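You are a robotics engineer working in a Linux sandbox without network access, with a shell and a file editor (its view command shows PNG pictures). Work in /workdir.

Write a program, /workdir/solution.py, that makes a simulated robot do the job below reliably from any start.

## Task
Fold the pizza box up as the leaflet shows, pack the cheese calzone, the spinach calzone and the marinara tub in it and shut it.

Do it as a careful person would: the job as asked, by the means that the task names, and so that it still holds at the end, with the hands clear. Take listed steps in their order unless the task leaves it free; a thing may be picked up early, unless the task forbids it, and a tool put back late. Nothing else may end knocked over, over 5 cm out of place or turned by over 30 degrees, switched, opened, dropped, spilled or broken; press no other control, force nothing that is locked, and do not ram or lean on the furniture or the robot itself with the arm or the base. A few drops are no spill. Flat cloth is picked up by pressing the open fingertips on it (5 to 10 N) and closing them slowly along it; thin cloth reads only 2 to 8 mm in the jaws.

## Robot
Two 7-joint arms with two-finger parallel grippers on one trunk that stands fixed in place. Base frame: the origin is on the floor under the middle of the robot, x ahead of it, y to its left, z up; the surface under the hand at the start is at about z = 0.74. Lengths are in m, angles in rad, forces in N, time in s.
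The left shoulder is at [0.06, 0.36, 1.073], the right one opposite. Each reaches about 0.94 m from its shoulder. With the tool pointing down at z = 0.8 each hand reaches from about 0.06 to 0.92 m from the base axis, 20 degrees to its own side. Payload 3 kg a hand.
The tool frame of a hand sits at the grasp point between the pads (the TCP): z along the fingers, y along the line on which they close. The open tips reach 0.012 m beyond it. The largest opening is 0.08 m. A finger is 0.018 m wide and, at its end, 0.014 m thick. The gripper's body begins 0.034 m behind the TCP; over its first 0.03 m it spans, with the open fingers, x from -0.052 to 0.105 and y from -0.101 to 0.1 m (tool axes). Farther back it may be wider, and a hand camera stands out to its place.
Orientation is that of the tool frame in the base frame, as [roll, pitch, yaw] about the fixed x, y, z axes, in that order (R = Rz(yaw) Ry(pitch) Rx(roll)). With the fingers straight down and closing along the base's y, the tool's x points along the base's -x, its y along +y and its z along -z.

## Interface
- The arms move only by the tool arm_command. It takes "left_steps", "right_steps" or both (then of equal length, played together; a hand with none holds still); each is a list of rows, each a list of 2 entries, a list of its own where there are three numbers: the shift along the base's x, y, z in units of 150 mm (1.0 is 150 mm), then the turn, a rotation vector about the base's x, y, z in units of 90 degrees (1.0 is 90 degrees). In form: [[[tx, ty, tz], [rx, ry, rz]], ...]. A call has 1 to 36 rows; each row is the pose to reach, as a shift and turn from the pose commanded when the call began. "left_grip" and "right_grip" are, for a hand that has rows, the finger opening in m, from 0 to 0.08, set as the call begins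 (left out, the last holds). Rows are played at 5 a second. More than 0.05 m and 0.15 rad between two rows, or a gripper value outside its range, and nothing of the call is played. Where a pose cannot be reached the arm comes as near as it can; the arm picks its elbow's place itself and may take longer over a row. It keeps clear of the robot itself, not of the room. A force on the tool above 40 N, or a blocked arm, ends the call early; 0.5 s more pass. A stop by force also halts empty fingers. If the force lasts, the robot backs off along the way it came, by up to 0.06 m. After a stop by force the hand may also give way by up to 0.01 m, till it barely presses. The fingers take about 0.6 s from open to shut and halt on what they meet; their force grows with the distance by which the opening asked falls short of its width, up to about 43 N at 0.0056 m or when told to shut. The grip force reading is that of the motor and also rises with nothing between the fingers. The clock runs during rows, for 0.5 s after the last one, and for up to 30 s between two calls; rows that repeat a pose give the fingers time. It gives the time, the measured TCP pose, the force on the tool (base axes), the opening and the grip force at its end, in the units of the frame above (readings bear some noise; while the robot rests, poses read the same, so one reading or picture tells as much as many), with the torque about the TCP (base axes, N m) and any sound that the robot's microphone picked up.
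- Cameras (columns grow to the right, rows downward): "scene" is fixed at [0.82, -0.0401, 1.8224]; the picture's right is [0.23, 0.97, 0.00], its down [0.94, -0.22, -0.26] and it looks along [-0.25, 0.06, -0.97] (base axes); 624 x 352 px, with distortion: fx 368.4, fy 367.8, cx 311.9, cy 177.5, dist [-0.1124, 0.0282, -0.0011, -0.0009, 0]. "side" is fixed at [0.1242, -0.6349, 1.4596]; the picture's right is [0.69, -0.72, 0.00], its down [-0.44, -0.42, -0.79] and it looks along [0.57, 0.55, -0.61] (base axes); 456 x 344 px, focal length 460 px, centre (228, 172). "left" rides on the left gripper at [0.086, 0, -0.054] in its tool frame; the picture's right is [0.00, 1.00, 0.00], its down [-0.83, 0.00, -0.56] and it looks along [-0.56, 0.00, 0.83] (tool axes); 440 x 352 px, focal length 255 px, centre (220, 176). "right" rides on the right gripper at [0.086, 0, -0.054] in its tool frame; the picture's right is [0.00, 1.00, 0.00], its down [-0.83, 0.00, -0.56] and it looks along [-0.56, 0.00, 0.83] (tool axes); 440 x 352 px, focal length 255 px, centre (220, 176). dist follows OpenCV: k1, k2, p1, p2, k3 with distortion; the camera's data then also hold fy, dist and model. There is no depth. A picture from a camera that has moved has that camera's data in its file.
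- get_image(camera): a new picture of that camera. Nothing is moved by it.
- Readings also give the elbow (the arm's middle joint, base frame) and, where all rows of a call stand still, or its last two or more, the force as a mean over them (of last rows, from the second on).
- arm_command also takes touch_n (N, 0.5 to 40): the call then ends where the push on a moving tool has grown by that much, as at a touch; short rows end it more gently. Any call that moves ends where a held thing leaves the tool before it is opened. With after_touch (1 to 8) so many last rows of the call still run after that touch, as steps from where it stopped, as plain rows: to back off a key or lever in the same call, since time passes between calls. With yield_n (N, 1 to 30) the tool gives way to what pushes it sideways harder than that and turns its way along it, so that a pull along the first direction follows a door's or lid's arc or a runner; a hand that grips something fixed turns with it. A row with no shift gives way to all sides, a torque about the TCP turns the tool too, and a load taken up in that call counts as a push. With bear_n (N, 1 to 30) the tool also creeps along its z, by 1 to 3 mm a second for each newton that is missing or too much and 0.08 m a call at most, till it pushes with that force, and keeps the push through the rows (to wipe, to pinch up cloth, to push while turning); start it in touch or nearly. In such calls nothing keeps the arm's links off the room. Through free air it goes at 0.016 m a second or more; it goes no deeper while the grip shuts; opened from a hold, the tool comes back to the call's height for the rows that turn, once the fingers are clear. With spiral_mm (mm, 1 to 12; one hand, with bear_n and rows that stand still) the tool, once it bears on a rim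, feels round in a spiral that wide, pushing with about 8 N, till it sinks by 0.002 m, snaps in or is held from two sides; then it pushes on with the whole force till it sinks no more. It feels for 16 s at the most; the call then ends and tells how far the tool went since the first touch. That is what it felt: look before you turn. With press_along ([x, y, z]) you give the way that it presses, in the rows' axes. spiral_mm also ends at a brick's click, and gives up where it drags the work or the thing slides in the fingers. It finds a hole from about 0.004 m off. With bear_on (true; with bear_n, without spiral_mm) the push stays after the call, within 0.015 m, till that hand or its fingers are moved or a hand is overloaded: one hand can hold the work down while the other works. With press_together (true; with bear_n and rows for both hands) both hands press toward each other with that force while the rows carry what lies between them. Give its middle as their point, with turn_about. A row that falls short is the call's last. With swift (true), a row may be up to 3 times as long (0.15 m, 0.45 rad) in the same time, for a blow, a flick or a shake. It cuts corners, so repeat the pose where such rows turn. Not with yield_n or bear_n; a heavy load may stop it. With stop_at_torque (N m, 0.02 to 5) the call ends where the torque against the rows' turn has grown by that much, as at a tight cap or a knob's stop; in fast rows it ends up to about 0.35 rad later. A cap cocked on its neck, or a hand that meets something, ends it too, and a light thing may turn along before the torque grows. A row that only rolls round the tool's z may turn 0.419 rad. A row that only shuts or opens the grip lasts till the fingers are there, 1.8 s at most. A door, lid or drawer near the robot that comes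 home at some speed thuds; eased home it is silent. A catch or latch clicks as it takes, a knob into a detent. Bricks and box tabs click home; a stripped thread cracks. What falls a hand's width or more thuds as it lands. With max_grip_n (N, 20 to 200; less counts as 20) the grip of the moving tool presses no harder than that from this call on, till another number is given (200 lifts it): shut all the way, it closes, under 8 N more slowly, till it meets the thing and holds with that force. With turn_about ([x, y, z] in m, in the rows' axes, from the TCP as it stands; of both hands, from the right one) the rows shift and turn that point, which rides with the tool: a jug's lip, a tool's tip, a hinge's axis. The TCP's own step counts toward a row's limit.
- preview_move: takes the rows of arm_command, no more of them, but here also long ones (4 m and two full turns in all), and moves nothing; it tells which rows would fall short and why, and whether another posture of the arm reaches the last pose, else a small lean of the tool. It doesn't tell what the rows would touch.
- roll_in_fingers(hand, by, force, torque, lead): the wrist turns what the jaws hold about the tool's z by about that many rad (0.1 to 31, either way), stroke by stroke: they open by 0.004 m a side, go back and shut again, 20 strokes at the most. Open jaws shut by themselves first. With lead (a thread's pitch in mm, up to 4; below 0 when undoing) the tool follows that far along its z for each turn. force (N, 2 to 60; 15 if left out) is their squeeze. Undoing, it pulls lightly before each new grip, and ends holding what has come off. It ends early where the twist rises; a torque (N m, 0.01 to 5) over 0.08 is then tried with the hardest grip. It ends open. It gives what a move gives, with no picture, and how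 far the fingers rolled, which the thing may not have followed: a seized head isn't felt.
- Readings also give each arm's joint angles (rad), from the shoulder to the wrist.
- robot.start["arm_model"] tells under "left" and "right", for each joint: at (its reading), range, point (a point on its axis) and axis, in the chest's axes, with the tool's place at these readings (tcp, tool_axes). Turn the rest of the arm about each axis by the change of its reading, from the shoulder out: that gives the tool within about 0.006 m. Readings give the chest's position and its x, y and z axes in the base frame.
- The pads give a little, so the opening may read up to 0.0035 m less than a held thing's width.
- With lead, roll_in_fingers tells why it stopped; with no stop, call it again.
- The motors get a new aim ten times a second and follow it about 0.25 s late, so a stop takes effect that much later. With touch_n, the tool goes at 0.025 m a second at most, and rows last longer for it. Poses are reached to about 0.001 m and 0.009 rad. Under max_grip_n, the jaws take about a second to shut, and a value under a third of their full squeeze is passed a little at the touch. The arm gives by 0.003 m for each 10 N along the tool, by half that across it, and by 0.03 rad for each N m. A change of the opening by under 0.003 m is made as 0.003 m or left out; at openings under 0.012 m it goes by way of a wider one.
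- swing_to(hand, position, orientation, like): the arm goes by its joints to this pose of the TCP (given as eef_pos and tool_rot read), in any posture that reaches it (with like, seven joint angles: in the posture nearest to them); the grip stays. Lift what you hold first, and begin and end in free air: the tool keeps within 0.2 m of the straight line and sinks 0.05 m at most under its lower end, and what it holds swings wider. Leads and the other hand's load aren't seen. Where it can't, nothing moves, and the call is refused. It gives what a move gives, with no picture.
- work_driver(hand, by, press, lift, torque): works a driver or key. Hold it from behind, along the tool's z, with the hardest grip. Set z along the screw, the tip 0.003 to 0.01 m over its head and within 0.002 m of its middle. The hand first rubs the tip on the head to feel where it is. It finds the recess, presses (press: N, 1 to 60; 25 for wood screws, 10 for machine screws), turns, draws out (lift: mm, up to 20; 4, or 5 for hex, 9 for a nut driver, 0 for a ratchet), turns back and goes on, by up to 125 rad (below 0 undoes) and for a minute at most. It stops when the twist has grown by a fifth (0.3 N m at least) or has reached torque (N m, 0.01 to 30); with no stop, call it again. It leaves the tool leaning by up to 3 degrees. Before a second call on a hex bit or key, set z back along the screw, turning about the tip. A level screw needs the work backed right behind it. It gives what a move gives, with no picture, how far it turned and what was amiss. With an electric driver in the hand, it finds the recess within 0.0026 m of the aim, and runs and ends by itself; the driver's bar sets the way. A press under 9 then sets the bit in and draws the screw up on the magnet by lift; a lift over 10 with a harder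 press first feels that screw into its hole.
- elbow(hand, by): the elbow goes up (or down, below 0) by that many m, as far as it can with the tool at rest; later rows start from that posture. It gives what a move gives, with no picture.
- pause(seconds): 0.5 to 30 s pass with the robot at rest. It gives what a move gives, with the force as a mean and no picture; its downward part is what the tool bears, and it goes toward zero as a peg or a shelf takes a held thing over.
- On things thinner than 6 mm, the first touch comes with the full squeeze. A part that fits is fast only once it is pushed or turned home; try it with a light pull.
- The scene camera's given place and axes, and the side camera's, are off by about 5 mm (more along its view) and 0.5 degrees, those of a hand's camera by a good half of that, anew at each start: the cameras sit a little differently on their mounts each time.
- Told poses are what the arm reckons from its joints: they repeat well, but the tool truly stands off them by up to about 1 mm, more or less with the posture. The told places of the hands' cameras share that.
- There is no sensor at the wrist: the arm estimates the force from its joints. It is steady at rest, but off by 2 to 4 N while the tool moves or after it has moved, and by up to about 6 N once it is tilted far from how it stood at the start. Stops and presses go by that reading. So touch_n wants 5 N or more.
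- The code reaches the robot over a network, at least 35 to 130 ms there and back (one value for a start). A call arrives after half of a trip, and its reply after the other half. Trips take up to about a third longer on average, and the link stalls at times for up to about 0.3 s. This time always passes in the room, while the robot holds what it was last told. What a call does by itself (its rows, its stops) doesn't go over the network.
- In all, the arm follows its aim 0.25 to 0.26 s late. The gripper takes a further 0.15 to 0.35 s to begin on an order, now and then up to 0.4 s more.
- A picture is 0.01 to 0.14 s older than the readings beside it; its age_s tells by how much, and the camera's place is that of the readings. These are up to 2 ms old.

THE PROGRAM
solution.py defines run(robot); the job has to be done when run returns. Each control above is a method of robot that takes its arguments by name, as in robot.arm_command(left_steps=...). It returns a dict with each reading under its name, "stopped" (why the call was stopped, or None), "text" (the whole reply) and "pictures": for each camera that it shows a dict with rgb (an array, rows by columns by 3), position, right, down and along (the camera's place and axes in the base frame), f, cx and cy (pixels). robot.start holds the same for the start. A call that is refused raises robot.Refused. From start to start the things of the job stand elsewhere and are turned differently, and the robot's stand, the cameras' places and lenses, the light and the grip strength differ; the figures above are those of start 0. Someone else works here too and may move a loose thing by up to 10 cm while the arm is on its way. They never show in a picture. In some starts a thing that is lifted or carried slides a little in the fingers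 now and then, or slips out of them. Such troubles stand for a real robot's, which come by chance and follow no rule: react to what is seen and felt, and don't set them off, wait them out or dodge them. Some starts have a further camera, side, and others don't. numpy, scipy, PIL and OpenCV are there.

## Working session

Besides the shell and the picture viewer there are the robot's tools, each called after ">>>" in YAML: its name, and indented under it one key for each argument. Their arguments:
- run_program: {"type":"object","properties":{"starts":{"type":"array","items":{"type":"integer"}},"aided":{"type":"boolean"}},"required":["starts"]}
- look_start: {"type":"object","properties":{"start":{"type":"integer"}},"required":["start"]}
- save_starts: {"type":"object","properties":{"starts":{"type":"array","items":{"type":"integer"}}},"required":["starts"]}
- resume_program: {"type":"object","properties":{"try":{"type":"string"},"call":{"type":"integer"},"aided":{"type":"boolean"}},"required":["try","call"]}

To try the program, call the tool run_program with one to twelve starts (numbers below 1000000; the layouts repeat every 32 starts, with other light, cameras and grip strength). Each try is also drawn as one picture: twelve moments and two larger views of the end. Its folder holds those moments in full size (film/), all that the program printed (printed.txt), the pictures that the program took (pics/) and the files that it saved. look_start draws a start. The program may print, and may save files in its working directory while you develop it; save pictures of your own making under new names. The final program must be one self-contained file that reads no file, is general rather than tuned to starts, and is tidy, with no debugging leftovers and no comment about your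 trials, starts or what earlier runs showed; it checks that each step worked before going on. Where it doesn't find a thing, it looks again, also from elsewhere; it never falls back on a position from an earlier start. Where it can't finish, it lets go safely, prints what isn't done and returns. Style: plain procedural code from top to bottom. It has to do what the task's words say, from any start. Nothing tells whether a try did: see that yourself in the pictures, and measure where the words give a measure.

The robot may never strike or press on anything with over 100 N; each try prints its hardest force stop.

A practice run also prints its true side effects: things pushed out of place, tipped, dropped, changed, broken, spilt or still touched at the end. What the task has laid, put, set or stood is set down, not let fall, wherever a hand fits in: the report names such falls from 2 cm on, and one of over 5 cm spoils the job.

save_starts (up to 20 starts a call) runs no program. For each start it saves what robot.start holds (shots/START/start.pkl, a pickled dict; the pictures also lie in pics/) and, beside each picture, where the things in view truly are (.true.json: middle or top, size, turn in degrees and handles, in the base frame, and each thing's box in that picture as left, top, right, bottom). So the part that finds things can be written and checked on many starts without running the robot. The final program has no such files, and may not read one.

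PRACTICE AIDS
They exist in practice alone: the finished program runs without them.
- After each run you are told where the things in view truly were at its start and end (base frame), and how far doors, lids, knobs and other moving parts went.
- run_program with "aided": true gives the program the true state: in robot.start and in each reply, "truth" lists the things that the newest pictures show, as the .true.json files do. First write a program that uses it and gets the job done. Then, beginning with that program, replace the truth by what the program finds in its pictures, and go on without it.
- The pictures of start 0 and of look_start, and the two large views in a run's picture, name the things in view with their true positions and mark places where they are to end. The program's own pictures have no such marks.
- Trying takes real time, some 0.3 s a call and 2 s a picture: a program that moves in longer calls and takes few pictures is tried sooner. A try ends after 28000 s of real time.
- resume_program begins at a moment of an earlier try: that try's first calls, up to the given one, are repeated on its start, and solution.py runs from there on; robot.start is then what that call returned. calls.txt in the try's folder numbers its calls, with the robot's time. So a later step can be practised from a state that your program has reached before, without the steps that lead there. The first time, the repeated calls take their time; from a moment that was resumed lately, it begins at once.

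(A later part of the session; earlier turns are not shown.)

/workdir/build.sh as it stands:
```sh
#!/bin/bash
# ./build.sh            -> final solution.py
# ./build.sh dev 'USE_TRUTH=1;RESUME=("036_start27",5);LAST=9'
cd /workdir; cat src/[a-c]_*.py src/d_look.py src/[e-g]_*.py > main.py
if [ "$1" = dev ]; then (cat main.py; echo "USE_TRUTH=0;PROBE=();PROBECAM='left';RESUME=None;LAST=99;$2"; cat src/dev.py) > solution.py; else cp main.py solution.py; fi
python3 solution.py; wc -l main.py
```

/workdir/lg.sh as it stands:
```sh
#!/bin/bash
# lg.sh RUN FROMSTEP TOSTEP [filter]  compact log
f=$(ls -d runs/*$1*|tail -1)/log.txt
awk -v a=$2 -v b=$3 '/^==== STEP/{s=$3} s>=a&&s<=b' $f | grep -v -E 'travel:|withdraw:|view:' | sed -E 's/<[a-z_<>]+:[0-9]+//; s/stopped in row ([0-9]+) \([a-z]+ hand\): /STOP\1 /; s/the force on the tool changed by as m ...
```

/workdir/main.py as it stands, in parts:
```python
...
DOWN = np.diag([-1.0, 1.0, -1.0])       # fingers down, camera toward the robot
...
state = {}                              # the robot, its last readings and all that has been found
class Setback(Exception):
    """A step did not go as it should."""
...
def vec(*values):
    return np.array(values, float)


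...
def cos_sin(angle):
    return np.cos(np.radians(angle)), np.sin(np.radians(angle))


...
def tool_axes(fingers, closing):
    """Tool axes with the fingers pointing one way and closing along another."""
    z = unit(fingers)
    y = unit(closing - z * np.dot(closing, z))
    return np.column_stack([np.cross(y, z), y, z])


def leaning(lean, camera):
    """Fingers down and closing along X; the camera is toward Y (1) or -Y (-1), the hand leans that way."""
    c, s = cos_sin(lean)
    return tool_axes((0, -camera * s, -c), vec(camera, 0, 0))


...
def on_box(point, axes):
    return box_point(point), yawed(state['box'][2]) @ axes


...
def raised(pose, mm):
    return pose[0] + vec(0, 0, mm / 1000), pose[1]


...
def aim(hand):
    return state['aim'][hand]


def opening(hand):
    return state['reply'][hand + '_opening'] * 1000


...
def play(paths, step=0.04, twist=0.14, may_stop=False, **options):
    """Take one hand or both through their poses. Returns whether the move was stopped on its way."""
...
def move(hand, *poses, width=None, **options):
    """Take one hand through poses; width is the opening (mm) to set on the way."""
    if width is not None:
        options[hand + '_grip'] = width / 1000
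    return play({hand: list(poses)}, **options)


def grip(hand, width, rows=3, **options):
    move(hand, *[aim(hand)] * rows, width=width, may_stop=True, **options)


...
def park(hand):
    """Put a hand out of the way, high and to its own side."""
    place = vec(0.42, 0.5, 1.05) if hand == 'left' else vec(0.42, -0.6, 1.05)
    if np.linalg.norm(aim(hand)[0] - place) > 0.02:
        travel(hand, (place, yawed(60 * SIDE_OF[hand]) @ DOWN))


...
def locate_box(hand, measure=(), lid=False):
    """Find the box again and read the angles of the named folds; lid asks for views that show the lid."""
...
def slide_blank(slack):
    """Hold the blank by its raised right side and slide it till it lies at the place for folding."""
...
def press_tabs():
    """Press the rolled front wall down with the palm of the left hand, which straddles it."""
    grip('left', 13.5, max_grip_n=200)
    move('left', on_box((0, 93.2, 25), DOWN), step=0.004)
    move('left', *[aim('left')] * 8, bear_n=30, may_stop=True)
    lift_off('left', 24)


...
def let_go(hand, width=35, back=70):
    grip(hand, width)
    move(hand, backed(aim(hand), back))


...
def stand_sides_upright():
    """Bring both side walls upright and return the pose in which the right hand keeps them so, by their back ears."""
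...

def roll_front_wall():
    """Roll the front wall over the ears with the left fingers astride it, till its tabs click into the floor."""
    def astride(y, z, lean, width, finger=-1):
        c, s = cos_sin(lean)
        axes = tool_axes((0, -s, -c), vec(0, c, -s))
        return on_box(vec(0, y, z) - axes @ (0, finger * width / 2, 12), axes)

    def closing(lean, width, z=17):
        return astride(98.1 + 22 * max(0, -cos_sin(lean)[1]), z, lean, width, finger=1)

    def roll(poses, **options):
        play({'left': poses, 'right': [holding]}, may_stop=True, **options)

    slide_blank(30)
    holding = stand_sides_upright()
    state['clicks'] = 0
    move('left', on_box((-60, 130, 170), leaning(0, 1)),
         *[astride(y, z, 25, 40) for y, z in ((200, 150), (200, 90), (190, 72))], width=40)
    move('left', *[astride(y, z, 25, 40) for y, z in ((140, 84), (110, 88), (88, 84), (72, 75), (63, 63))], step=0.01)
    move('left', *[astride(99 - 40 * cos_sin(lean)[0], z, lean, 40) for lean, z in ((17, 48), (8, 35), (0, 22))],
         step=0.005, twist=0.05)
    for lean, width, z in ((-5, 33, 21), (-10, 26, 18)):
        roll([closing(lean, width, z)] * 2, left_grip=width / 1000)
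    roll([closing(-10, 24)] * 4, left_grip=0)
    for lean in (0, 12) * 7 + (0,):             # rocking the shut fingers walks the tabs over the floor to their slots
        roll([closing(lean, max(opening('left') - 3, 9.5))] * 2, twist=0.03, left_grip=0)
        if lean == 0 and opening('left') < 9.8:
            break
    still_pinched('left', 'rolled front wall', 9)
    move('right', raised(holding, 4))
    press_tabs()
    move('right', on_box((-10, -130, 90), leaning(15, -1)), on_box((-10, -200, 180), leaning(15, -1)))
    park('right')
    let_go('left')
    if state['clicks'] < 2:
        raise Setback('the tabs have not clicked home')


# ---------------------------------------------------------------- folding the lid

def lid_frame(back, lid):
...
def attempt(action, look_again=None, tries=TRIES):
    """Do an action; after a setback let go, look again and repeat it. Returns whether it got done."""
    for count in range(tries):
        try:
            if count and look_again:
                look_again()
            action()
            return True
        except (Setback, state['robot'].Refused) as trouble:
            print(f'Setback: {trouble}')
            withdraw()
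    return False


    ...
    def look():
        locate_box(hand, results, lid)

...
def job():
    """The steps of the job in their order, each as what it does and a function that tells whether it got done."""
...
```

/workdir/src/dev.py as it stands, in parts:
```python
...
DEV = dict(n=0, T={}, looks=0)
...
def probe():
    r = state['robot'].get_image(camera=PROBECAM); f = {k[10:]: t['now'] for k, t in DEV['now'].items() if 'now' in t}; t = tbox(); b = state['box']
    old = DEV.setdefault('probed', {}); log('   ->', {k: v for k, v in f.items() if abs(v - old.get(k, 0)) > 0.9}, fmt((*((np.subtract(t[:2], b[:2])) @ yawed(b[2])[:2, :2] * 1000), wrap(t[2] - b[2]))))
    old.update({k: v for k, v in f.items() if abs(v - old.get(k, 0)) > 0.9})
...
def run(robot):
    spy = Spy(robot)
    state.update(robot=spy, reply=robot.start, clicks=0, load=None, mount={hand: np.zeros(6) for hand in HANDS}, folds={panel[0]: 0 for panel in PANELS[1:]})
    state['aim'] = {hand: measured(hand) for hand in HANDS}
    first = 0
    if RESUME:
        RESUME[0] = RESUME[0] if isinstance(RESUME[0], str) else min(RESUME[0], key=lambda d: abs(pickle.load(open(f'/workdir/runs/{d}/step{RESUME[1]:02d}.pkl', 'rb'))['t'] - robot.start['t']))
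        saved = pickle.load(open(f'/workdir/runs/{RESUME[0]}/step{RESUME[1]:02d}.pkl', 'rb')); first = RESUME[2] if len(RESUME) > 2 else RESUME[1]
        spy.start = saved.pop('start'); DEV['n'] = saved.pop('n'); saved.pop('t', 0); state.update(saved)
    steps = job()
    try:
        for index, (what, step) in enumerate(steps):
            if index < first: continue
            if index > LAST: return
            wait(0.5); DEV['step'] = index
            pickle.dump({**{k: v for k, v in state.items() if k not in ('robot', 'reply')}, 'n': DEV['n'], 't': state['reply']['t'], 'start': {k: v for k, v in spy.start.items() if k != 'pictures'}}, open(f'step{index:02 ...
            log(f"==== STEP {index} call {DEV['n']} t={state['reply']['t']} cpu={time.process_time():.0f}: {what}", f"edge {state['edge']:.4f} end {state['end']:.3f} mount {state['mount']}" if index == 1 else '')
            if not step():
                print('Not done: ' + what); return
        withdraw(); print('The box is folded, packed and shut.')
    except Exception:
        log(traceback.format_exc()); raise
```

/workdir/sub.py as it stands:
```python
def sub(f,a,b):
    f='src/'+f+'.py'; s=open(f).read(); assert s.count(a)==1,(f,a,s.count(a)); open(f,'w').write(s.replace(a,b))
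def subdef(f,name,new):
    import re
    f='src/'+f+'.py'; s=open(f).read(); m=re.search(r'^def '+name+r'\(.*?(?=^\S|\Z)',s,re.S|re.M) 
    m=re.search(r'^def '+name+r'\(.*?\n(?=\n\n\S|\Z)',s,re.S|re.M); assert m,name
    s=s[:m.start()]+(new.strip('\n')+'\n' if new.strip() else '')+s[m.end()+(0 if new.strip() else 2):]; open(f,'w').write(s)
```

```bash
cd /workdir && W=200 ./lg.sh 040_start21 0 20 | grep -A28 -E "stand_sides_upright" | tail -45; sed -n '/^\[321\]/,/^\[329\]/p' runs/042_start27/log.txt | cut -c1-330
```

```text
[347] stand_sides_upright:1233 L(-91 46 39.1) F(-0.4 1.7 -0.5) op2.7/25.6
[348] stand_sides_upright:1234 R(23.9 -106.3 39.6) F(-3.1 0.9 0.1) op0/19.4
[349] stand_sides_upright:1235 R(-9.2 -107.8 20.1) F(0.1 -0.1 13.6) op0/19
[350] stand_sides_upright:1236 L(-91.1 46.1 38.7) F(-0.5 1.4 0) op24.8/0.1 R(-9.7 -108.6 19.7) F(-0.8 -1.8 12.7) op0/19.5
[351] stand_sides_upright:1237 L(-96 46 132) F(0.3 1 0.6) op24.8/0.1 R(-10.1 -108.6 19.6) F(-1.3 -2.1 12.3) op0/19.8
[352] stand_sides_upright:1238 R(-9.1 -109.7 18.8) F(-1.6 -4.3 21.8) op0/19.6
[353] roll_front_wall:1258 L(0.3 214.4 74.8) F(-0.1 0.4 0.2) op39.7/0.1 R(-9.4 -109.7 18.7) F(-2.9 -3 22.2) op0/19.4
 -> {'back wall': 4, 'right back ear': 49.1, 'left back ear': 52.4, 'wall top': 5.8, 'front wall': 52.4, 'right side': 89.3, 'right front ear': 86.9, 'left front ear': 85, 'left side': 86.9} (1 0.2 0)
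[355] roll_front_wall:1260 L(0.8 87.9 67.7) F(-1 4.1 3.6) op39.5/0 R(-8.8 -108.4 19.2) F(-2.4 -1.1 20.6) op0/19.5
 -> {'wall top': 69.9, 'inner wall': 9.9, 'back wall': 0.9, 'front wall': 90.5, 'right back ear': 46.7, 'right front ear': 90, 'left front ear': 90.1, 'left back ear': 50, 'right side': 91.4, 'left si
[357] roll_front_wall:1261 L(1.4 79.8 38.6) F(-0.4 5.3 9.3) op40.9/3.5 R(-9.3 -108.3 19.1) F(-2.5 -1.1 21.1) op0/19.4
 -> {'inner wall': 32.8, 'wall top': 98.2, 'right back ear': 45.8, 'left back ear': 48.4, 'left side': 90} (2 0.3 0)
[359] roll:1253 L(1.4 84.5 35.2) F(0.3 -1 3) op32.5/4.1 R(-9.4 -107.9 19.4) F(-2.1 1.8 2.2) op0/19.6 STOP2 the held thing left the tool
 -> {'inner wall': 48.4, 'right back ear': 46.7} (2 0.3 0)
[361] roll:1253 L(1.3 87.1 31.5) F(0.2 5.2 8.9) op27.9/5.1 R(-9.3 -108.3 18.9) F(-3.9 2.9 24) op0/19.6
 -> {'inner wall': 60.5, 'wall top': 97.1} (2 0.3 0)
[363] roll:1253 L(1.2 87.6 31.5) F(-0.6 -0.5 10.7) op26.5/21.2 R(-9.7 -108.8 18.8) F(-3.7 2.7 23.4) op0/19
 -> {'inner wall': 63.3, 'wall top': 95, 'left side': 90.9} (2 0.3 0)
[365] roll:1253 L(1.5 88.2 31.9) F(-3.6 7.6 9.7) op23.5/24.4 R(-9.7 -108.9 18.8) F(-3.9 1.9 23) op0/19.9
 -> {'inner wall': 66.8, 'wall top': 92.5} (2 0.3 0)
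[367] roll:1253 L(1.5 89.2 33.1) F(-1.3 8 9) op21/22.9 R(-9.7 -109.1 18.8) F(-3.7 1.7 23.2) op0/19.2
 -> {'inner wall': 71.1, 'wall top': 89.4} (2 0.3 0)
[369] roll:1253 L(1.5 91.6 33.5) F(-0.4 5.6 9) op17.6/22.4 R(-9.6 -109.3 18.7) F(-3.8 1 23.2) op0/19.7
 -> {'inner wall': 79.9, 'front wall': 89, 'wall top': 84.9} (2 0.3 0)
[371] roll:1253 L(1.3 93.6 33.3) F(1.4 4.7 6.7) op16/18.1 R(-9.6 -109.4 18.7) F(-3.6 0.9 23.2) op0/19.5
 -> {'inner wall': 88.4, 'wall top': 79.5} (2 -0.7 0)
[373] roll:1253 L(1.4 91.8 32.7) F(-1.2 5.1 8.5) op16.6/19.2 R(-9.5 -109.5 18.7) F(-3.1 1.1 22.9) op0/19.4
 -> {'left back ear': 47.4} (2 -0.7 0)
[375] roll:1253 L(1.2 95.4 32.5) F(0.6 3.5 3.9) op12/24.9 R(-9.3 -109.8 18.7) F(-3.3 -0.2 23.2) op0/19.6
 -> {'inner wall': 110.4, 'front wall': 90, 'wall top': 69.6} (2 -0.7 0)
[377] roll:1253 L(1.1 94.7 31.9) F(0.6 7 6.9) op9.2/24.5 R(-9.4 -109.8 18.7) F(-3 0 22.7) op0/20.3
 -> {'inner wall': 104.5, 'wall top': 75.8} (2 -0.7 0)
[379] roll_front_wall:1271 L(1.1 94.6 31.8) F(0.5 6.9 6.8) op9.2/24.8 R(-9.5 -109.8 18.8) F(-1.1 0.5 14.6) op0/19.2
 -> {} (2 -0.7 0)
[321] roll:1262<roll_front_wall:1273  L(0.6 83.8 35.1) F(2.8 0.5 1.3) op33.8/2.9 R(-9.1 -110.5 18.2) F(-0.6 -2.0 1.9) op0.0/22.3 stopped in row 2 (left hand): the held thing left the tool; the commanded pose is now the measured one
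[322] roll:1262<roll_front_wall:1273  L(1.4 87.4 31.8) F(-0.1 1.4 12.0) op27.3/6.9 R(-9.3 -110.5 17.9) F(-0.1 -5.6 21.6) op0.0/22.0
[323] roll:1262<roll_front_wall:1274  L(1.3 89.1 32.3) F(0.0 7.5 14.9) op22.9/26.7 R(-9.3 -110.6 17.9) F(-0.1 -6.3 21.3) op0.0/22.7
[324] roll:1262<roll_front_wall:1276  L(2.2 94.4 32.9) F(0.8 15.6 14.6) op9.0/32.2 R(-9.5 -111.4 18.2) F(-0.6 -7.8 21.5) op0.0/22.3
[325] roll_front_wall:1280<fold_and_look:1494  L(2.3 94.1 32.9) F(0.9 15.0 15.1) op9.0/31.8 R(-10.0 -111.0 18.4) F(0.5 -7.6 10.9) op0.0/21.5
[326] press_tabs:1054<roll_front_wall:1281  L(2.0 90.9 31.4) F(3.3 6.9 10.0) op15.5/8.8 R(-10.0 -111.0 18.4) F(0.2 -7.0 12.0) op0.0/21.6
[327] press_tabs:1055<roll_front_wall:1281  L(1.9 91.4 30.7) F(1.0 0.5 14.0) op15.3/8.2 R(-10.0 -111.0 18.4) F(0.3 -6.6 12.1) op0.0/22.3
[328] press_tabs:1056<roll_front_wall:1281  L(2.7 91.5 23.5) F(-0.6 5.8 30.7) op15.5/8.5 R(-10.2 -110.8 18.3) F(0.1 -6.7 11.4) op0.0/22.0
[329] lift_off:244<press_tabs:1057  L(0.3 93.7 33.1) F(2.6 1.3 0.3) op14.7/6.0 R(-11.2 -110.2 17.3) F(-2.6 -5.4 11.3) op0.0/22.6
```

```bash
cd /workdir && sed -n '/^\[379\]/,$p' runs/040_start21/log.txt | cut -c1-250 | head -24; ls runs/042_start27/film; grep -n "def press_tabs" -A8 runs/040_start21/solution.py
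```

```text
[379] roll_front_wall:1271<fold_and_look:1483  L(1.1 94.6 31.8) F(0.5 6.9 6.8) op9.2/24.8 R(-9.5 -109.8 18.8) F(-1.1 0.5 14.6) op0.0/19.2
   -> {} (2.0 -0.7 0.0)
[381] press_tabs:1048<roll_front_wall:1272  L(0.7 94.8 31.5) F(0.1 1.8 1.6) op13.2/0.0 R(-9.4 -110.5 18.5) F(-1.5 -1.4 11.8) op0.0/19.5
   -> {'inner wall': 101.8, 'wall top': 77.3} (2.0 -0.7 0.0)
[383] press_tabs:1049<roll_front_wall:1272  L(-0.0 93.0 25.1) F(-0.1 1.1 1.8) op13.2/0.3 R(-9.6 -110.0 18.6) F(-1.6 0.1 13.0) op0.0/20.2
   -> {'inner wall': 100.5, 'wall top': 78.6} (2.0 -0.7 0.0)
[385] press_tabs:1050<roll_front_wall:1272  L(0.6 91.9 21.9) F(-10.2 8.3 29.8) op14.9/4.6 R(-9.7 -109.6 18.9) F(-0.2 0.7 11.6) op0.0/19.2 heard: click, click
   -> {'inner wall': 89.5, 'wall top': 89.7} (2.0 -0.7 0.0)
[387] press_tabs:1052<roll_front_wall:1272  L(-0.3 93.3 22.2) F(0.4 0.3 6.4) op13.2/0.5 R(-9.8 -109.6 18.9) F(-1.8 0.7 13.3) op0.0/19.5
   -> {} (2.0 -0.7 0.0)
[389] roll_front_wall:1273<fold_and_look:1483  L(-0.4 93.4 22.2) F(0.1 1.1 6.9) op13.2/0.4 R(-10.1 -201.2 179.6) F(-2.5 1.7 -0.6) op0.0/19.5
   -> {'left back ear': 49.0, 'back wall': -0.1} (2.0 -0.7 0.0)
[391] travel:252<park:265 SW L(-0.3 93.5 22.1) F(-0.8 2.3 5.7) op13.2/0.1 R(-101.2 -451.6 310.2) F(-2.5 0.5 1.0) op0.0/19.7
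[392] let_go:1085<roll_front_wall:1275  L(-0.4 93.7 22.2) F(0.4 1.1 0.5) op35.3/0.0
[393] let_go:1086<roll_front_wall:1275  L(-0.3 94.7 88.2) F(0.1 1.0 0.5) op35.3/0.0
[394] travel:251<view:321  L(-0.9 94.3 165.1) F(-0.7 0.3 -0.6) op35.3/0.0
[395] travel:252<view:321 SW L(-45.9 -2.5 275.4) F(-0.7 -0.6 -0.3) op35.3/0.0
[396] view:323<locate_box:656  L(-45.7 -2.5 275.8) F(-1.3 -0.6 -0.3) op79.8/0.0
[399] travel:252<view:321 SW L(-10.6 25.2 278.1) F(-0.3 0.4 -0.1) op79.8/0.0
FIT [1, 2] share 0.83 at (546.9 -152.8 -3.4) err (1.0 3.0 -0.4) {'front wall': (90, 89.5), 'right side': (86, 90.4), 'left side': (91, 89.5)} TRUE {}
00_0s.png
01_37s.png
02_76s.png
03_101s.png
04_127s.png
05_160s.png
06_244s.png
07_305s.png
08_393s.png
09_538s.png
10_786s.png
11_909s.png
1046:def press_tabs():
1047-    """Press the rolled front wall down with the palm of the left hand, which straddles it."""
1048-    grip('left', 13.5, max_grip_n=200)
1049-    move('left', on_box((0, 93.2, 25), DOWN), step=0.004)
1050-    move('left', *[aim('left')] * 8, bear_n=30, may_stop=True)
1051-    state['aim']['left'] = measured('left')
1052-    move('left', on_box((0, 93.2, 34), DOWN))
1053-
1054-
```

```bash
cd /workdir && python3 - <<'EOF'
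s=open('src/dev.py').read()
s=s.replace("    steps = job()\n    try:\n","    steps = job()\n    try:\n        if EXP: return exec(open('/workdir/' + EXP).read(), globals())\n")
open('src/dev.py','w').write(s)
s=open('build.sh').read().replace("USE_TRUTH=0;","USE_TRUTH=0;EXP=None;"); open('build.sh','w').write(s)
EOF
cat > exp1.py <<'EOF'
def astride(y, z, lean, width, finger=-1):
    c, s = cos_sin(lean)
    axes = tool_axes((0, -s, -c), vec(0, c, -s))
    return on_box(vec(0, y, z) - axes @ (0, finger * width / 2, 12), axes)
def closing(lean, width, z=17):
    return astride(98.1 + 22 * max(0, -cos_sin(lean)[1]), z, lean, width, finger=1)
c, s = cos_sin(124)
holding = on_box((22 + 60.7 * c, -108, 60.7 * s - 31.5 - 9), leaning(15, -1))
def roll(poses, **options):
    play({'left': poses, 'right': [holding]}, may_stop=True, **options)
state['aim'] = {'left': closing(0, 19.9), 'right': holding}
probe()
roll([closing(0, 9.5)] * 3)
roll([closing(-5, 11)] * 3, twist=0.03)
roll([closing(-10, 12.5)] * 3, twist=0.03)
roll([closing(-10, 12.5)] * 3, left_grip=0.0165)
roll([closing(0, 9.5)] * 3, twist=0.03)
move('left', on_box((0, 93.2, 25), DOWN), step=0.004)
probe()
move('right', raised(holding, 4))
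move('left', *[aim('left')] * 8, bear_n=30, may_stop=True)
probe()
EOF
./build.sh dev 'RESUME=["042_start27",7];EXP="exp1.py";PROBE=("roll",)'
```

```text
1551 main.py
```

>>> resume_program:
  try: "042_start27"
  call: 324
  aided: true

```text
start 27: the program ran to its end; ended at 788 s after 16 calls; force stops 0; side effects: pizza box front is still touched; pizza box roll is still touched; pizza box right back ear is still touched; pizza box left back ear is still touched; picture: runs/043_start27/film.png
truly, at the start (base frame, m): pizza box middle [0.569, -0.17, 0.741], turned -179.0 degrees; cheese calzone middle [0.502, 0.194, 0.753], turned 73.0 degrees; pizza box inside top [0.569, -0.172, 0.743], turned -179.0 degrees; spinach calzone middle [0.688, 0.154, 0.753], turned 103.0 degrees; marinara tub middle [0.771, 0.033, 0.754], turned 139.0 degrees; pizza box right side middle [0.451, -0.172, 0.741], turned to -0.0 degrees (shut 90.0, open 0.0); pizza box right back ear middle [0.452, -0.294, 0.741], turned to 0.0 degrees (shut 90.0, open 0.0); pizza box back wall middle [0.571, -0.293, 0.741], turned to -0.0 degrees (shut 90.0, open 0.0); pizza box right front ear middle [0.45, -0.049, 0.741], turned to -0.0 degrees (shut 90.0, open 0.0); pizza box front wall middle [0.568, -0.047, 0.741], turned to -0.0 degrees (shut 90.0, open 0.0); pizza box left side middle [0.687, -0.169, 0.741], turned to 0.0 degrees (shut 90.0, open 0.0); pizza box left back ear middle [0.689, -0.291, 0.741], turned to 0.0 degrees (shut 90.0, open 0.0); pizza box lid middle [0.572, -0.411, 0.741], turned to 0.0 degrees (shut 90.0, open 0.0); pizza box right lid wing middle [0.464, -0.416, 0.741], turned to 0.0 degrees (shut 90.0, open 0.0); pizza box wall top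 middle [0.567, -0.017, 0.741], turned to -0.0 degrees (shut 90.0, open 0.0); pizza box inner wall middle [0.567, 0.012, 0.741], turned to -0.0 degrees (shut 90.0, open 0.0)
truly, at the end (base frame, m): pizza box middle [0.506, -0.158, 0.741], turned 179.0 degrees; cheese calzone middle [0.516, 0.287, 0.753], turned 73.0 degrees; pizza box inside top [0.506, -0.16, 0.743], turned 179.0 degrees; spinach calzone middle [0.695, 0.285, 0.753], turned 103.0 degrees; marinara tub middle [0.8, 0.285, 0.754], turned 139.0 degrees; pizza box inner wall middle [0.508, -0.069, 0.768], turned to 89.5 degrees (shut 90.0, open 0.0); pizza box front wall middle [0.508, -0.062, 0.768], turned to 90.4 degrees (shut 90.0, open 0.0); pizza box back wall middle [0.503, -0.281, 0.742], turned to 0.2 degrees (shut 90.0, open 0.0); pizza box wall top middle [0.508, -0.066, 0.794], turned to 89.7 degrees (shut 90.0, open 0.0); pizza box right front ear middle [0.447, -0.064, 0.767], turned to 90.0 degrees (shut 90.0, open 0.0); pizza box right back ear middle [0.435, -0.268, 0.767], turned to 50.5 degrees (shut 90.0, open 0.0); pizza box left front ear middle [0.57, -0.067, 0.768], turned to 90.0 degrees (shut 90.0, open 0.0); pizza box left back ear middle [0.571, -0.271, 0.768], turned to 53.0 degrees (shut 90.0, open 0.0); pizza box right side middle [0.415, -0.156, 0.768], turned to 91.4 degrees (shut 90.0, open 0.0); pizza box left side middle [0.597, -0.161, 0.768], turned to 90.5 degrees (shut 90.0, open 0.0); pizza box lid middle [0.5, -0.399, 0.742], turned to -0.2 degrees (shut 90.0, open 0.0)
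truly, parts that move: pizza box right side turns from 90 (shut) to 0 (open) degrees: -0 at the start, -0 to 91.5 on the way, 91.4 at the end; pizza box right back ear turns from 90 (shut) to 0 (open) degrees: 0 at the start, -0.5 to 107.3 on the way, 50.5 at the end; pizza box back wall turns from 90 (shut) to 0 (open) degrees: -0 at the start, -0.4 to 4.4 on the way, 0.2 at the end; pizza box right front ear turns from 90 (shut) to 0 (open) degrees: -0 at the start, -0 to 111.7 on the way, 90 at the end; pizza box front wall turns from 90 (shut) to 0 (open) degrees: -0 at the start, -0 to 102.6 on the way, 90.4 at the end; pizza box left side turns from 90 (shut) to 0 (open) degrees: 0 at the start, 0 to 90.5 on the way, 90.5 at the end; pizza box left back ear turns from 90 (shut) to 0 (open) degrees: 0 at the start, 0 to 54.7 on the way, 53 at the end; pizza box lid turns from 90 (shut) to 0 (open) degrees: 0 at the start, -0.3 to 0.3 on the way, -0.2 at the end
```

```bash
cd /workdir && cut -c1-280 runs/043_start27/log.txt
```

```text
   -> {'inner wall': 110.4, 'front wall': 90.5, 'wall top': 69.7, 'right back ear': 50.1, 'right front ear': 90.0, 'left front ear': 90.0, 'left back ear': 51.6, 'right side': 91.5, 'left side': 90.3} (0.9 -0.8 -0.6)
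[307] roll:10<<module>:13  L(2.2 94.4 32.9) F(3.9 3.6 11.0) op9.0/31.7 R(-9.5 -111.5 17.9) F(-0.8 -7.5 21.8) op0.0/22.4
   -> {} (0.9 -0.8 -0.6)
[309] roll:10<<module>:14  L(2.1 94.3 32.6) F(2.9 2.4 10.6) op9.7/32.4 R(-9.5 -111.5 17.9) F(-0.7 -7.6 21.6) op0.0/22.5
   -> {'inner wall': 105.1, 'wall top': 75.1} (0.9 -0.8 -0.6)
[311] roll:10<<module>:15  L(2.0 93.8 32.0) F(1.1 5.7 12.9) op11.1/31.9 R(-9.5 -111.5 17.9) F(-0.5 -7.5 21.4) op0.0/21.9 heard: click, click
   -> {'inner wall': 100.8, 'wall top': 79.6} (0.9 -0.8 -0.6)
[313] roll:10<<module>:16  L(0.3 93.6 27.8) F(1.4 1.0 3.7) op16.2/0.1 R(-9.4 -112.5 17.4) F(-1.5 -8.7 20.6) op0.0/21.8
   -> {'inner wall': 99.4, 'back wall': 1.4} (0.9 -0.8 -0.6)
[315] roll:10<<module>:17  L(0.0 93.2 29.0) F(2.7 0.8 1.8) op16.2/0.0 R(-9.4 -112.1 17.4) F(-1.3 -7.8 20.4) op0.0/22.5
   -> {'front wall': 89.6} (0.9 -0.8 -0.6)
[317] <module>:18<run:1628  L(0.1 93.4 25.3) F(2.3 -0.1 3.0) op16.2/0.0 R(-9.5 -111.0 17.9) F(-1.2 -5.9 21.0) op0.0/22.4
   -> {} (0.9 0.2 -0.6)
[319] <module>:20<run:1628  R(-9.6 -110.6 17.9) F(0.6 -5.9 12.2) op0.0/22.1
[320] <module>:21<run:1628  L(0.8 91.6 21.6) F(-6.8 6.1 30.0) op17.6/4.8 R(-10.1 -110.1 18.0) F(1.7 -4.9 10.4) op0.0/22.2
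   -> {'inner wall': 89.5, 'back wall': 0.2, 'wall top': 89.7, 'left back ear': 53.0} (0.9 0.2 -0.6)
```

```bash
cd /workdir && grep -n "is_tray" src/*.py; grep -E "^FIT \[5, 6\]" runs/042_start27/log.txt; grep -B6 -A3 -E "^FIT \[5, 6\]" runs/042_start27/log.txt | cut -c1-100; cat > /tmp/p.py <<'EOF'
from sub import *
f='f_fold'
subdef(f,'roll_front_wall','''def roll_front_wall():
    """Roll the front wall over the ears with the left fingers astride it, till its tabs click into the floor."""
    def astride(y, z, lean, width=40, finger=-1):
        c, s = cos_sin(lean)
        axes = tool_axes((0, -s, -c), vec(0, c, -s))
        return on_box(vec(0, y, z) - axes @ (0, finger * width / 2, 12), axes)

    def close(lean, width, z=17, to=0):
        pose = astride(98.1 + 22 * max(0, -cos_sin(lean)[1]), z, lean, width, finger=1)
        play({'left': [pose] * 3, 'right': [holding]}, twist=0.03, may_stop=True, left_grip=to / 1000)

    def rock(*leans):
        for lean in leans:
            close(lean, max(opening('left') - 3, 9.5 - 0.3 * min(lean, 0)))

    if state['folds']['wall top'] > 25:
        way = (140, 150, 42), (112, 71, 42), (69, 71, 42)
    else:
        way = [(y, z, 25) for y, z in ((200, 150), (190, 72), (140, 84), (110, 88), (88, 84), (72, 75))]
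    slide_blank(30)
    holding = stand_sides_upright()
    move('left', on_box((-60, 130, 170), leaning(0, 1)), astride(*way[0]), astride(*way[1]), width=40)
    move('left', *[astride(*place) for place in way[2:]], astride(63, 63, 25), step=0.01)
    state['folds'].update({'wall top': 42, 'inner wall': 51})       # how they spring back if they are let go too soon
    state['clicks'] = 0
    move('left', *[astride(99 - 40 * cos_sin(lean)[0], z, lean) for lean, z in ((17, 48), (8, 35), (0, 22))],
         step=0.005, twist=0.05)
    close(-5, 33, z=21, to=33)
    close(-10, 26, z=18, to=26)
    close(-10, 24)
    for _ in range(10):         # rocking the shut fingers walks the tabs over the floor, and then down into their slots
        rock(0)
        rock(12) if opening('left') > 9.8 else rock(0, -6, -12)
        if state['clicks'] >= 2:
            break
    else:
        raise Setback('the tabs have not clicked home')
    move('right', raised(holding, 4))
    press_tabs()
    move('right', on_box((-10, -130, 90), leaning(15, -1)), on_box((-10, -200, 180), leaning(15, -1)))
    park('right')
    let_go('left')
''')
sub(f,"grip('left', 13.5, max_grip_n=200)","grip('left', 16)")
sub(f,"        rock(12) if opening('left') > 9.8 else rock(0, -6, -12)\n","        rock(*((12,) if opening('left') > 9.8 else (0, -6, -12)))\n")
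sub('g_run',"""            action()
            state['folds'].update(results, **(also or {}))
            look()
""","""            action()
            state['folds'].update(results)
        state['folds'].update(also or {})
        look()
""")
sub('dev',"if EXP: return exec(open('/workdir/' + EXP).read(), globals())","if EXP: exec(open('/workdir/' + EXP).read(), globals())")
EOF
PYTHONPATH=. python3 /tmp/p.py; grep -n "max_grip_n" src/*.py
```

```text
src/e_food.py:76:    taken = sum(box_heights(box) for box in box_path(state['box'] if is_tray() else edge_place()))
src/e_food.py:101:        paths = ((carry_path(grasp, vec(*goal['at'], grasp[0][2]), spin, 66 if is_tray() else 38), goal)
src/f_fold.py:30:def is_tray():
FIT [5, 6] share 0.72 at (504.4 -150.2 -0.7) err (-0.6 -0.4 0.3) {'front wall': (74, 55.7), 'right side': (69, 67.8), 'left side': (67, 67.4)} TRUE {'right front ear': 78.1, 'right back ear': 52.4, 'left front ear': 78.6, 'wall top': 43.6, 'inner wall': 49.2}
[335] withdraw:1458<attempt:1479  R(-81.6 -440.9 310.0) F(-0.1 -2.0 -0.6) op0.0/21.7
[336] withdraw:1461<attempt:1479  L(0.1 92.7 184.1) F(1.0 0.4 2.3) op52.5/0.0
[337] travel:258<park:271 SW L(-90.3 659.4 310.4) F(1.8 -1.1 0.4) op52.5/0.0
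[338] travel:258<view:327 SW L(-45.6 -0.6 275.6) F(2.9 -0.9 1.3) op52.5/0.2
[339] view:329<locate_box:662  L(-45.7 -0.6 275.5) F(2.9 -0.7 1.0) op79.6/0.1
[342] travel:258<view:327 SW L(-9.5 25.7 277.5) F(1.6 -0.6 2.0) op79.6/0.0
FIT [5, 6] share 0.72 at (504.4 -150.2 -0.7) err (-0.6 -0.4 0.3) {'front wall': (74, 55.7), 'right s
[345] travel:258<park:271 SW L(-92.2 649.3 310.1) F(1.7 -0.3 2.9) op79.6/0.1
[346] travel:258<stand_sides_upright:1241 SW R(-0.4 -160.6 200.0) F(-1.5 -0.8 -1.3) op0.0/21.8
[347] travel:258<take_side:1123 SW L(-140.9 44.8 185.3) F(3.5 1.1 2.0) op79.6/0.0
src/e_food.py:134:    grip(hand, width + 11, rows=1, max_grip_n=20)
src/e_food.py:185:    grip(hand, opening(hand) + 6, max_grip_n=200)
src/g_run.py:10:        grip(hand, min(80, opening(hand) + (20 if opening(hand) > 1 else 0)), max_grip_n=200)
```

```bash
cd /workdir && cat > exp1.py <<'EOF'
state['box'] = (0.5044, -0.1502, -0.7)
state['folds'].update({'wall top': 42, 'inner wall': 51, 'front wall': 55, 'right side': 68, 'left side': 68})
DEV['n'] = 344
locate_box('left', {'front wall': 90, 'left side': 89, 'right side': 89})
EOF
./build.sh dev 'RESUME=["042_start27",7];EXP="exp1.py"'
```

```text
1558 main.py
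```

>>> resume_program:
  try: "042_start27"
  call: 344
  aided: true

```text
start 27: the program ran to its end; ended at 1241 s after 219 calls; force stops 0; side effects: none; picture: runs/044_start27/film.png
truly, at the start (base frame, m): pizza box middle [0.569, -0.17, 0.741], turned -179.0 degrees; cheese calzone middle [0.502, 0.194, 0.753], turned 73.0 degrees; pizza box inside top [0.569, -0.172, 0.743], turned -179.0 degrees; spinach calzone middle [0.688, 0.154, 0.753], turned 103.0 degrees; marinara tub middle [0.771, 0.033, 0.754], turned 139.0 degrees; pizza box right side middle [0.451, -0.172, 0.741], turned to -0.0 degrees (shut 90.0, open 0.0); pizza box right back ear middle [0.452, -0.294, 0.741], turned to 0.0 degrees (shut 90.0, open 0.0); pizza box back wall middle [0.571, -0.293, 0.741], turned to -0.0 degrees (shut 90.0, open 0.0); pizza box right front ear middle [0.45, -0.049, 0.741], turned to -0.0 degrees (shut 90.0, open 0.0); pizza box front wall middle [0.568, -0.047, 0.741], turned to -0.0 degrees (shut 90.0, open 0.0); pizza box left side middle [0.687, -0.169, 0.741], turned to 0.0 degrees (shut 90.0, open 0.0); pizza box left back ear middle [0.689, -0.291, 0.741], turned to 0.0 degrees (shut 90.0, open 0.0); pizza box lid middle [0.572, -0.411, 0.741], turned to 0.0 degrees (shut 90.0, open 0.0); pizza box right lid wing middle [0.464, -0.416, 0.741], turned to 0.0 degrees (shut 90.0, open 0.0); pizza box wall top middle [0.567, -0.017, 0.741], turned to -0.0 degrees (shut 90.0, open 0.0); pizza box inner wall middle [0.567, 0.012, 0.741], turned to -0.0 degrees (shut 90.0, open 0.0)
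truly, at the end (base frame, m): pizza box middle [0.605, -0.015, 0.741], turned 86.0 degrees; cheese calzone middle [0.516, 0.287, 0.753], turned 73.0 degrees; pizza box inside top [0.603, -0.015, 0.743], turned 86.0 degrees; spinach calzone middle [0.695, 0.285, 0.753], turned 103.0 degrees; marinara tub middle [0.8, 0.285, 0.754], turned 139.0 degrees
truly, parts that move: pizza box right side turns from 90 (shut) to 0 (open) degrees: -0 at the start, -0 to 91.6 on the way, 89.2 at the end; pizza box right back ear turns from 90 (shut) to 0 (open) degrees: 0 at the start, 0 to 119.9 on the way, 82.7 at the end; pizza box back wall turns from 90 (shut) to 0 (open) degrees: -0 at the start, -0.3 to 87.6 on the way, 25.5 at the end; pizza box right front ear turns from 90 (shut) to 0 (open) degrees: -0 at the start, -0 to 90 on the way, 89.6 at the end; pizza box front wall turns from 90 (shut) to 0 (open) degrees: -0 at the start, -0 to 90.5 on the way, 89.5 at the end; pizza box left side turns from 90 (shut) to 0 (open) degrees: 0 at the start, 0 to 90.3 on the way, 89.2 at the end; pizza box left back ear turns from 90 (shut) to 0 (open) degrees: 0 at the start, 0 to 120.8 on the way, 82.7 at the end; pizza box lid turns from 90 (shut) to 0 (open) degrees: 0 at the start, -0.7 to 13.5 on the way, -0.7 at the end
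Setback: the fingers met something on their way
Setback: the fingers met something on their way
Setback: the fingers met something on their way
Not done: fold in the wings
```

```bash
cd /workdir && W=230 ./lg.sh 044_start27 7 9 | grep -v -E "take_side|stand_sides" | head -100
```

```text
==== STEP 7 call 351 t=816.2 cpu=3: roll the front wall over 
[356] approach:1083 L(-104.9 45.3 36.1) F(2 -0.7 1.4) op39.7/0.2
[357] pinch:233 L(-104.7 45.4 36.2) F(2.8 -0.2 2.5) op2.7/32.3
[364] roll_front_wall:1272 L(0.4 135.2 66.8) F(1.7 0.1 0.7) op39.7/0.1 R(-10 -110.8 17.5) F(-0.4 -5.5 18.8) op0/21.9
[365] roll_front_wall:1273 L(-0.3 87.4 65.5) F(2.9 2.8 1.5) op39.9/1 R(-10.8 -111.3 17.4) F(-1.3 -6.2 17.9) op0/22.3
[366] roll_front_wall:1276 L(1.4 81.5 36.4) F(0 7.2 5.6) op40.7/3.5 R(-10 -109.1 17.7) F(-1.3 -2.5 19.5) op0/21.7
[367] close:1260 L(1.7 84.5 35.5) F(2 0.2 1.1) op31.1/1.7 R(-10.2 -110.4 19.3) F(-1.7 -1.2 4.2) op0/22.7 STOP3 the held thing left the tool
[368] close:1260 L(0.5 87.2 28.5) F(2.5 0.2 4.6) op25.6/1.8 R(-8.9 -111.3 18.4) F(-0.6 -7.1 24.5) op0/22.2
[369] close:1260 L(0.7 93.2 28.7) F(-0.4 17 12.3) op11.3/32.3 R(-9 -111.6 18.3) F(-0.4 -7.5 24.2) op0/22.2
[370] close:1260 L(0.1 94.2 28.8) F(1.5 3.7 2.2) op9/26.1 R(-8.7 -111.5 18.2) F(-1.3 -6.4 25.1) op0/22.5
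[371] close:1260 L(0 94.2 28.8) F(1.4 4.2 2.8) op9/26.1 R(-8.5 -111.6 18.2) F(-0.9 -6.7 25.4) op0/22.1
[372] close:1260 L(0 93.8 29.3) F(-1 5.8 4.3) op10.1/28.7 R(-8.5 -111.7 18) F(0.4 -7.8 24.9) op0/22.3
[373] close:1260 L(-0.4 93.6 28.8) F(-0.9 3.7 7.7) op11.8/32.3 R(-8.6 -111.6 18) F(0.4 -7.4 24.6) op0/22 heard: click, click
[374] roll_front_wall:1288 L(-0.3 93.7 28.3) F(-0.4 3.7 6.5) op11.8/32.2 R(-9.1 -110.8 18.2) F(2.1 -6.5 15.2) op0/22.5
[375] press_tabs:1054 L(-0.4 93.8 28) F(1.1 0.3 3) op16.4/0 R(-9.6 -110.5 17.7) F(0.8 -5.7 15.2) op0/22
[376] press_tabs:1055 L(-0.1 92.3 24.9) F(2.1 0 1.1) op16.4/0.1 R(-9.8 -110.3 17.7) F(0.4 -6.1 15.6) op0/22
[377] press_tabs:1056 L(0.4 91.4 21.5) F(-6.3 7.9 30.8) op17/2.1 R(-10 -110 18.1) F(1.4 -4.7 15) op0/22
[378] lift_off:244 L(-0.2 93.4 31.4) F(1.6 -0.4 0.6) op16.4/0 R(-10.3 -110.7 17.7) F(-0.2 -5.6 15.5) op0/22.3
[379] roll_front_wall:1290 R(-9.5 -199.1 178.6) F(-1.1 -1.9 -1.7) op0/22.2
[381] let_go:1090 L(0 93.3 31.8) F(1.6 0.7 2.5) op35.5/0.2
[382] let_go:1091 L(0.1 92.8 101.7) F(1.3 -0.1 0.4) op35.5/0
FIT [3, 4] share 0.89 at (505.1 -150.3 -2.1) err (0.2 0.5 -0.1) {'front wall': (90, 89.5), 'right side': (91, 91.4), 'left side': (90, 89.2)} TRUE {'right front ear': 78.1, 'left front ear': 78.6, 'left back ear': 62.7}
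==== STEP 8 call 391 t=883.6 cpu=5: raise the back wall and fold the flap 
[393] slide_tray:1067 L(0.1 92.5 80) F(2.1 1.5 3.1) op49.6/0.1
[394] approach:1083 L(-0.2 92.8 33.9) F(0.3 0.8 1.9) op49.6/0.1
[395] pinch:233 L(-0.2 92.7 34) F(1.1 0.4 1.7) op9.2/31.8
[396] slide_tray:1070 L(-0.4 92.9 34.9) F(0.3 0.5 1.7) op9.2/32.3
[397] shift_box:1014 L(0.1 92.9 34.2) F(-0.4 1.7 0.7) op9.2/32.2
[398] press_tabs:1054 L(0.1 93.2 34.3) F(-0.2 1.6 0.6) op16.4/0
[399] press_tabs:1055 L(0.6 93.4 24.9) F(0.7 1 2.2) op16.4/0
[400] press_tabs:1056 L(1.6 91.8 21.5) F(-7 3.5 29.4) op16.4/0
[401] lift_off:244 L(-0.7 93.4 31.9) F(2.1 1.9 0.1) op16.4/0.1
[402] let_go:1090 L(-0.6 93.3 32.5) F(1.5 2.5 0.1) op35.3/0.1
[403] let_go:1091 L(0.4 93.5 102.9) F(0.9 -1.6 1.6) op35.3/0
FIT [5, 6] share 0.89 at (523.1 -92.7 -20.3) err (0.7 -0 -0.3) {} TRUE {'right front ear': 78.1, 'left front ear': 78.6, 'left back ear': 62.7}
[414] raise_lid:1329 R(-0.8 -402.3 1.3) F(0.6 -0.8 -1.6) op44.5/0.1
[415] approach:1083 R(-0.9 -365.6 1.8) F(1.6 -3.2 -1.7) op44.5/0
[416] pinch:233 R(-0.9 -365.7 1.9) F(1.8 -3.5 -1.9) op2.5/32
[417] raise_lid:1332 R(-0.9 -365.7 1.8) F(1.7 -3.3 -1.7) op2.5/32.3
[418] raise_lid:1334 L(-0 -142.9 30) F(2.1 2.3 0.4) op79.8/0
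[419] raise_lid:1335 L(-0.4 -86.7 28.9) F(-1.3 -1.6 0.6) op79.8/0.1
[420] raise_lid:1336 L(-0.2 -87 20) F(0.9 -1 2.7) op79.6/0 STOP1 touch
[421] raise_lid:1337 L(-0.1 -87.2 19.9) F(-2.6 0.3 12.2) op79.6/0.1
[422] raise_lid:1338 L(0.5 -87.7 19.7) F(1.4 -1.8 9.8) op79.6/0.1 R(-0.3 -286.8 191.5) F(-0.1 -2.2 -4) op2.5/31.9
[423] raise_lid:1339 L(0.5 -87.7 19.7) F(-0.2 -0.2 11.2) op0/25.2
[424] raise_lid:1340 L(-0.3 -85.7 134.3) F(2.3 0 2.3) op0/24.8
[425] raise_lid:1342 L(-29.8 110.7 84.8) F(1.2 0.6 2.1) op60.3/0
[426] approach:1083 L(-30.3 110.6 36.5) F(1.8 0.4 0.4) op60.3/0
[427] pinch:233 L(-30.3 110.5 37) F(1.2 -0.5 2.3) op9.5/32.6
[428] raise_lid:1345 L(-30.7 94.7 36.6) F(2.3 4.7 1.5) op9.2/32
[429] raise_lid:1346 R(-0.2 -58.4 268.3) F(-2.1 -1.7 2.1) op2.7/31.9
[432] raise_lid:1349 R(0.4 -304.5 175.5) F(0.3 -4 1.6) op2.5/31.8
[433] raise_lid:1351 R(0 -247.9 169.7) F(0.8 -0.9 -0.6) op2.7/32.8
[436] raise_lid:1354 L(-30.4 94.5 36.7) F(2.6 5 2.7) op9.2/32.5 R(-0 -272.1 186.4) F(-1.8 -1.7 0.5) op2.5/32.2
[437] let_go:1090 R(-0 -272.3 186.6) F(-1.8 0.9 -1.7) op39.7/0.1
[438] let_go:1091 R(-0.2 -259.4 255) F(-1 -0.3 -2.2) op39.7/0.1
[440] let_go:1090 L(-30.1 93.7 37) F(3.3 3.2 -0.1) op35.3/0
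[441] let_go:1091 L(-48.8 93.5 103.9) F(3.7 0.5 1.6) op35.3/0.1
FIT [7, 8] share 0.85 at (520 -94.7 -20.3) err (0.7 -0 -0.3) {'back wall': (35, 33.9), 'lid flap': (62, 60.5)} TRUE {'inner wall': 97.2, 'right front ear': 78.1, 'left front ear': 78.6, 'wall top': 82}
==== STEP 9 call 450 t=1051.5 cpu=8: fold in the wings 
[452] slide_tray:1067 L(0.3 92.7 79.9) F(1.3 0.4 1.4) op50/0.1
[453] approach:1083 L(0.1 93.8 33.6) F(-0.4 0.8 1.1) op50/0.1
[454] pinch:233 L(-0 93.6 33.8) F(-0.4 1.6 1.6) op9.2/31.5
[455] slide_tray:1070 L(0 93.6 34.6) F(-0.4 1.4 0.5) op9.2/32.6
[456] shift_box:1014 L(0.2 93.7 34.5) F(0.5 2 0.7) op9.2/31.8
[457] press_tabs:1054 L(0.2 93.6 34.8) F(0.6 2 1) op16.2/0.1
[458] press_tabs:1055 L(0.3 93.6 24.6) F(-0.3 1.7 2) op16.2/0
[459] press_tabs:1056 L(1.1 97.6 21.7) F(-5 -1.9 29.6) op16.4/0
[460] lift_off:244 L(0 94.1 28.1) F(-1.6 0.5 0) op16.2/0
[461] let_go:1090 L(-0.2 93.9 27.6) F(-1.8 0.6 0.1) op35.3/0.1
[462] let_go:1091 L(-0.4 93.2 98.1) F(-0.6 2.1 1.7) op35.3/0
FIT [9, 10] share 0.81 at (601 -22.3 -89.8) err (2.8 -2.3 0.2) {} TRUE {'left front ear': 78.6, 'back wall': 27.8}
[473] fold_wings:1374 L(-152.1 -213.4 83.4) F(0.8 2.4 1.4) op50/0 R(152.7 -258.5 115.2) F(1.5 1.1 -2.2) op49.6/0
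[474] approach:1083 L(-114.9 -213.6 83.1) F(0.3 2.2 1.2) op50/0.1
[475] approach:1083 R(121.4 -259.6 114.8) F(3.9 0.5 -2.3) op49.8/0.7 STOP1 touch
PRINT Setback: the fingers met something on their way
FIT [11, 12] share 0.88 at (597.7 -27 -95.5) err (1.5 -4.1 -0.5) {'right lid wing': (-3, -0.1), 'left lid wing': (-1, 0.1)} TRUE {'left front ear': 78.6, 'back wall': 27.1}
[492] slide_tray:1067 L(0.5 93.6 80.5) F(1.2 1 -0.3) op50/0.2
[493] approach:1083 L(-0.6 93.6 34.9) F(-1.2 0.9 0.4) op50/0.1
[494] pinch:233 L(-0.7 93.5 34.9) F(-0.9 1 0.6) op9.2/31.7
[495] slide_tray:1070 L(-0.7 93.2 35.7) F(-1.2 -0.1 0.5) op9.2/31.6
[496] shift_box:1014 L(0 93.6 35.8) F(0.6 -0.9 2.5) op9.2/32
[497] press_tabs:1054 L(-0.2 93.8 35.8) F(0.3 -0.6 2) op16.4/0.1
[498] press_tabs:1055 L(-0.3 93.9 25.5) F(0.1 0.8 2.6) op16.4/0
[499] press_tabs:1056 L(0.7 97.5 21.6) F(-4.9 -3.3 30.1) op16.4/0
[500] lift_off:244 L(-0.3 93.5 27.6) F(0.1 2.2 0) op16.4/0.1
[501] let_go:1090 L(-0.5 93.6 28.5) F(-0.1 2.4 -0.2) op35.3/0
[502] let_go:1091 L(-0.3 93.2 98.6) F(-1.5 1.1 0.9) op35.3/0.1
FIT [13, 14] share 0.66 at (601.8 -17.3 -89.9) err (3.6 -0.3 0.1) {} TRUE {'left front ear': 78.6, 'back wall': 26.9}
[513] fold_wings:1374 L(-151.6 -215.2 80.4) F(-0.2 -0.1 0.3) op50/0.2 R(152.9 -259.5 114.2) F(2.8 1.8 -2.3) op49.6/0.1
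[514] approach:1083 L(-113.7 -214.8 81.9) F(1.3 2.5 -0.7) op50/0
[515] approach:1083 R(124.1 -259.2 114.2) F(2.9 0.3 -1.8) op49.6/0.3 STOP1 touch
PRINT Setback: the fingers met something on their way
FIT [15, 16] share 0.81 at (599.8 -22.2 -95.1) err (1.6 -3.4 -0.1) {'right lid wing': (-6, -0.6), 'left lid wing': (-4, -0.3)} TRUE {'left front ear': 78.6, 'back wall': 26.5}
[532] slide_tray:1067 L(-0 93 80.5) F(-0.2 -0.2 0.9) op50/0
[533] approach:1083 L(-0.2 93 33.9) F(0.2 3 2.2) op50/0
[534] pinch:233 L(-0.2 93 34) F(0.1 3 1.9) op9.2/31.7
[535] slide_tray:1070 L(-0.5 93.1 35) F(0.1 3.1 1.9) op9.2/32.1
[536] shift_box:1014 L(-0.3 93.9 35.9) F(0.1 1.5 1.2) op9.2/32.6
[537] press_tabs:1054 L(-0.3 93.9 35.7) F(-0.1 1.3 1) op16.4/0
```

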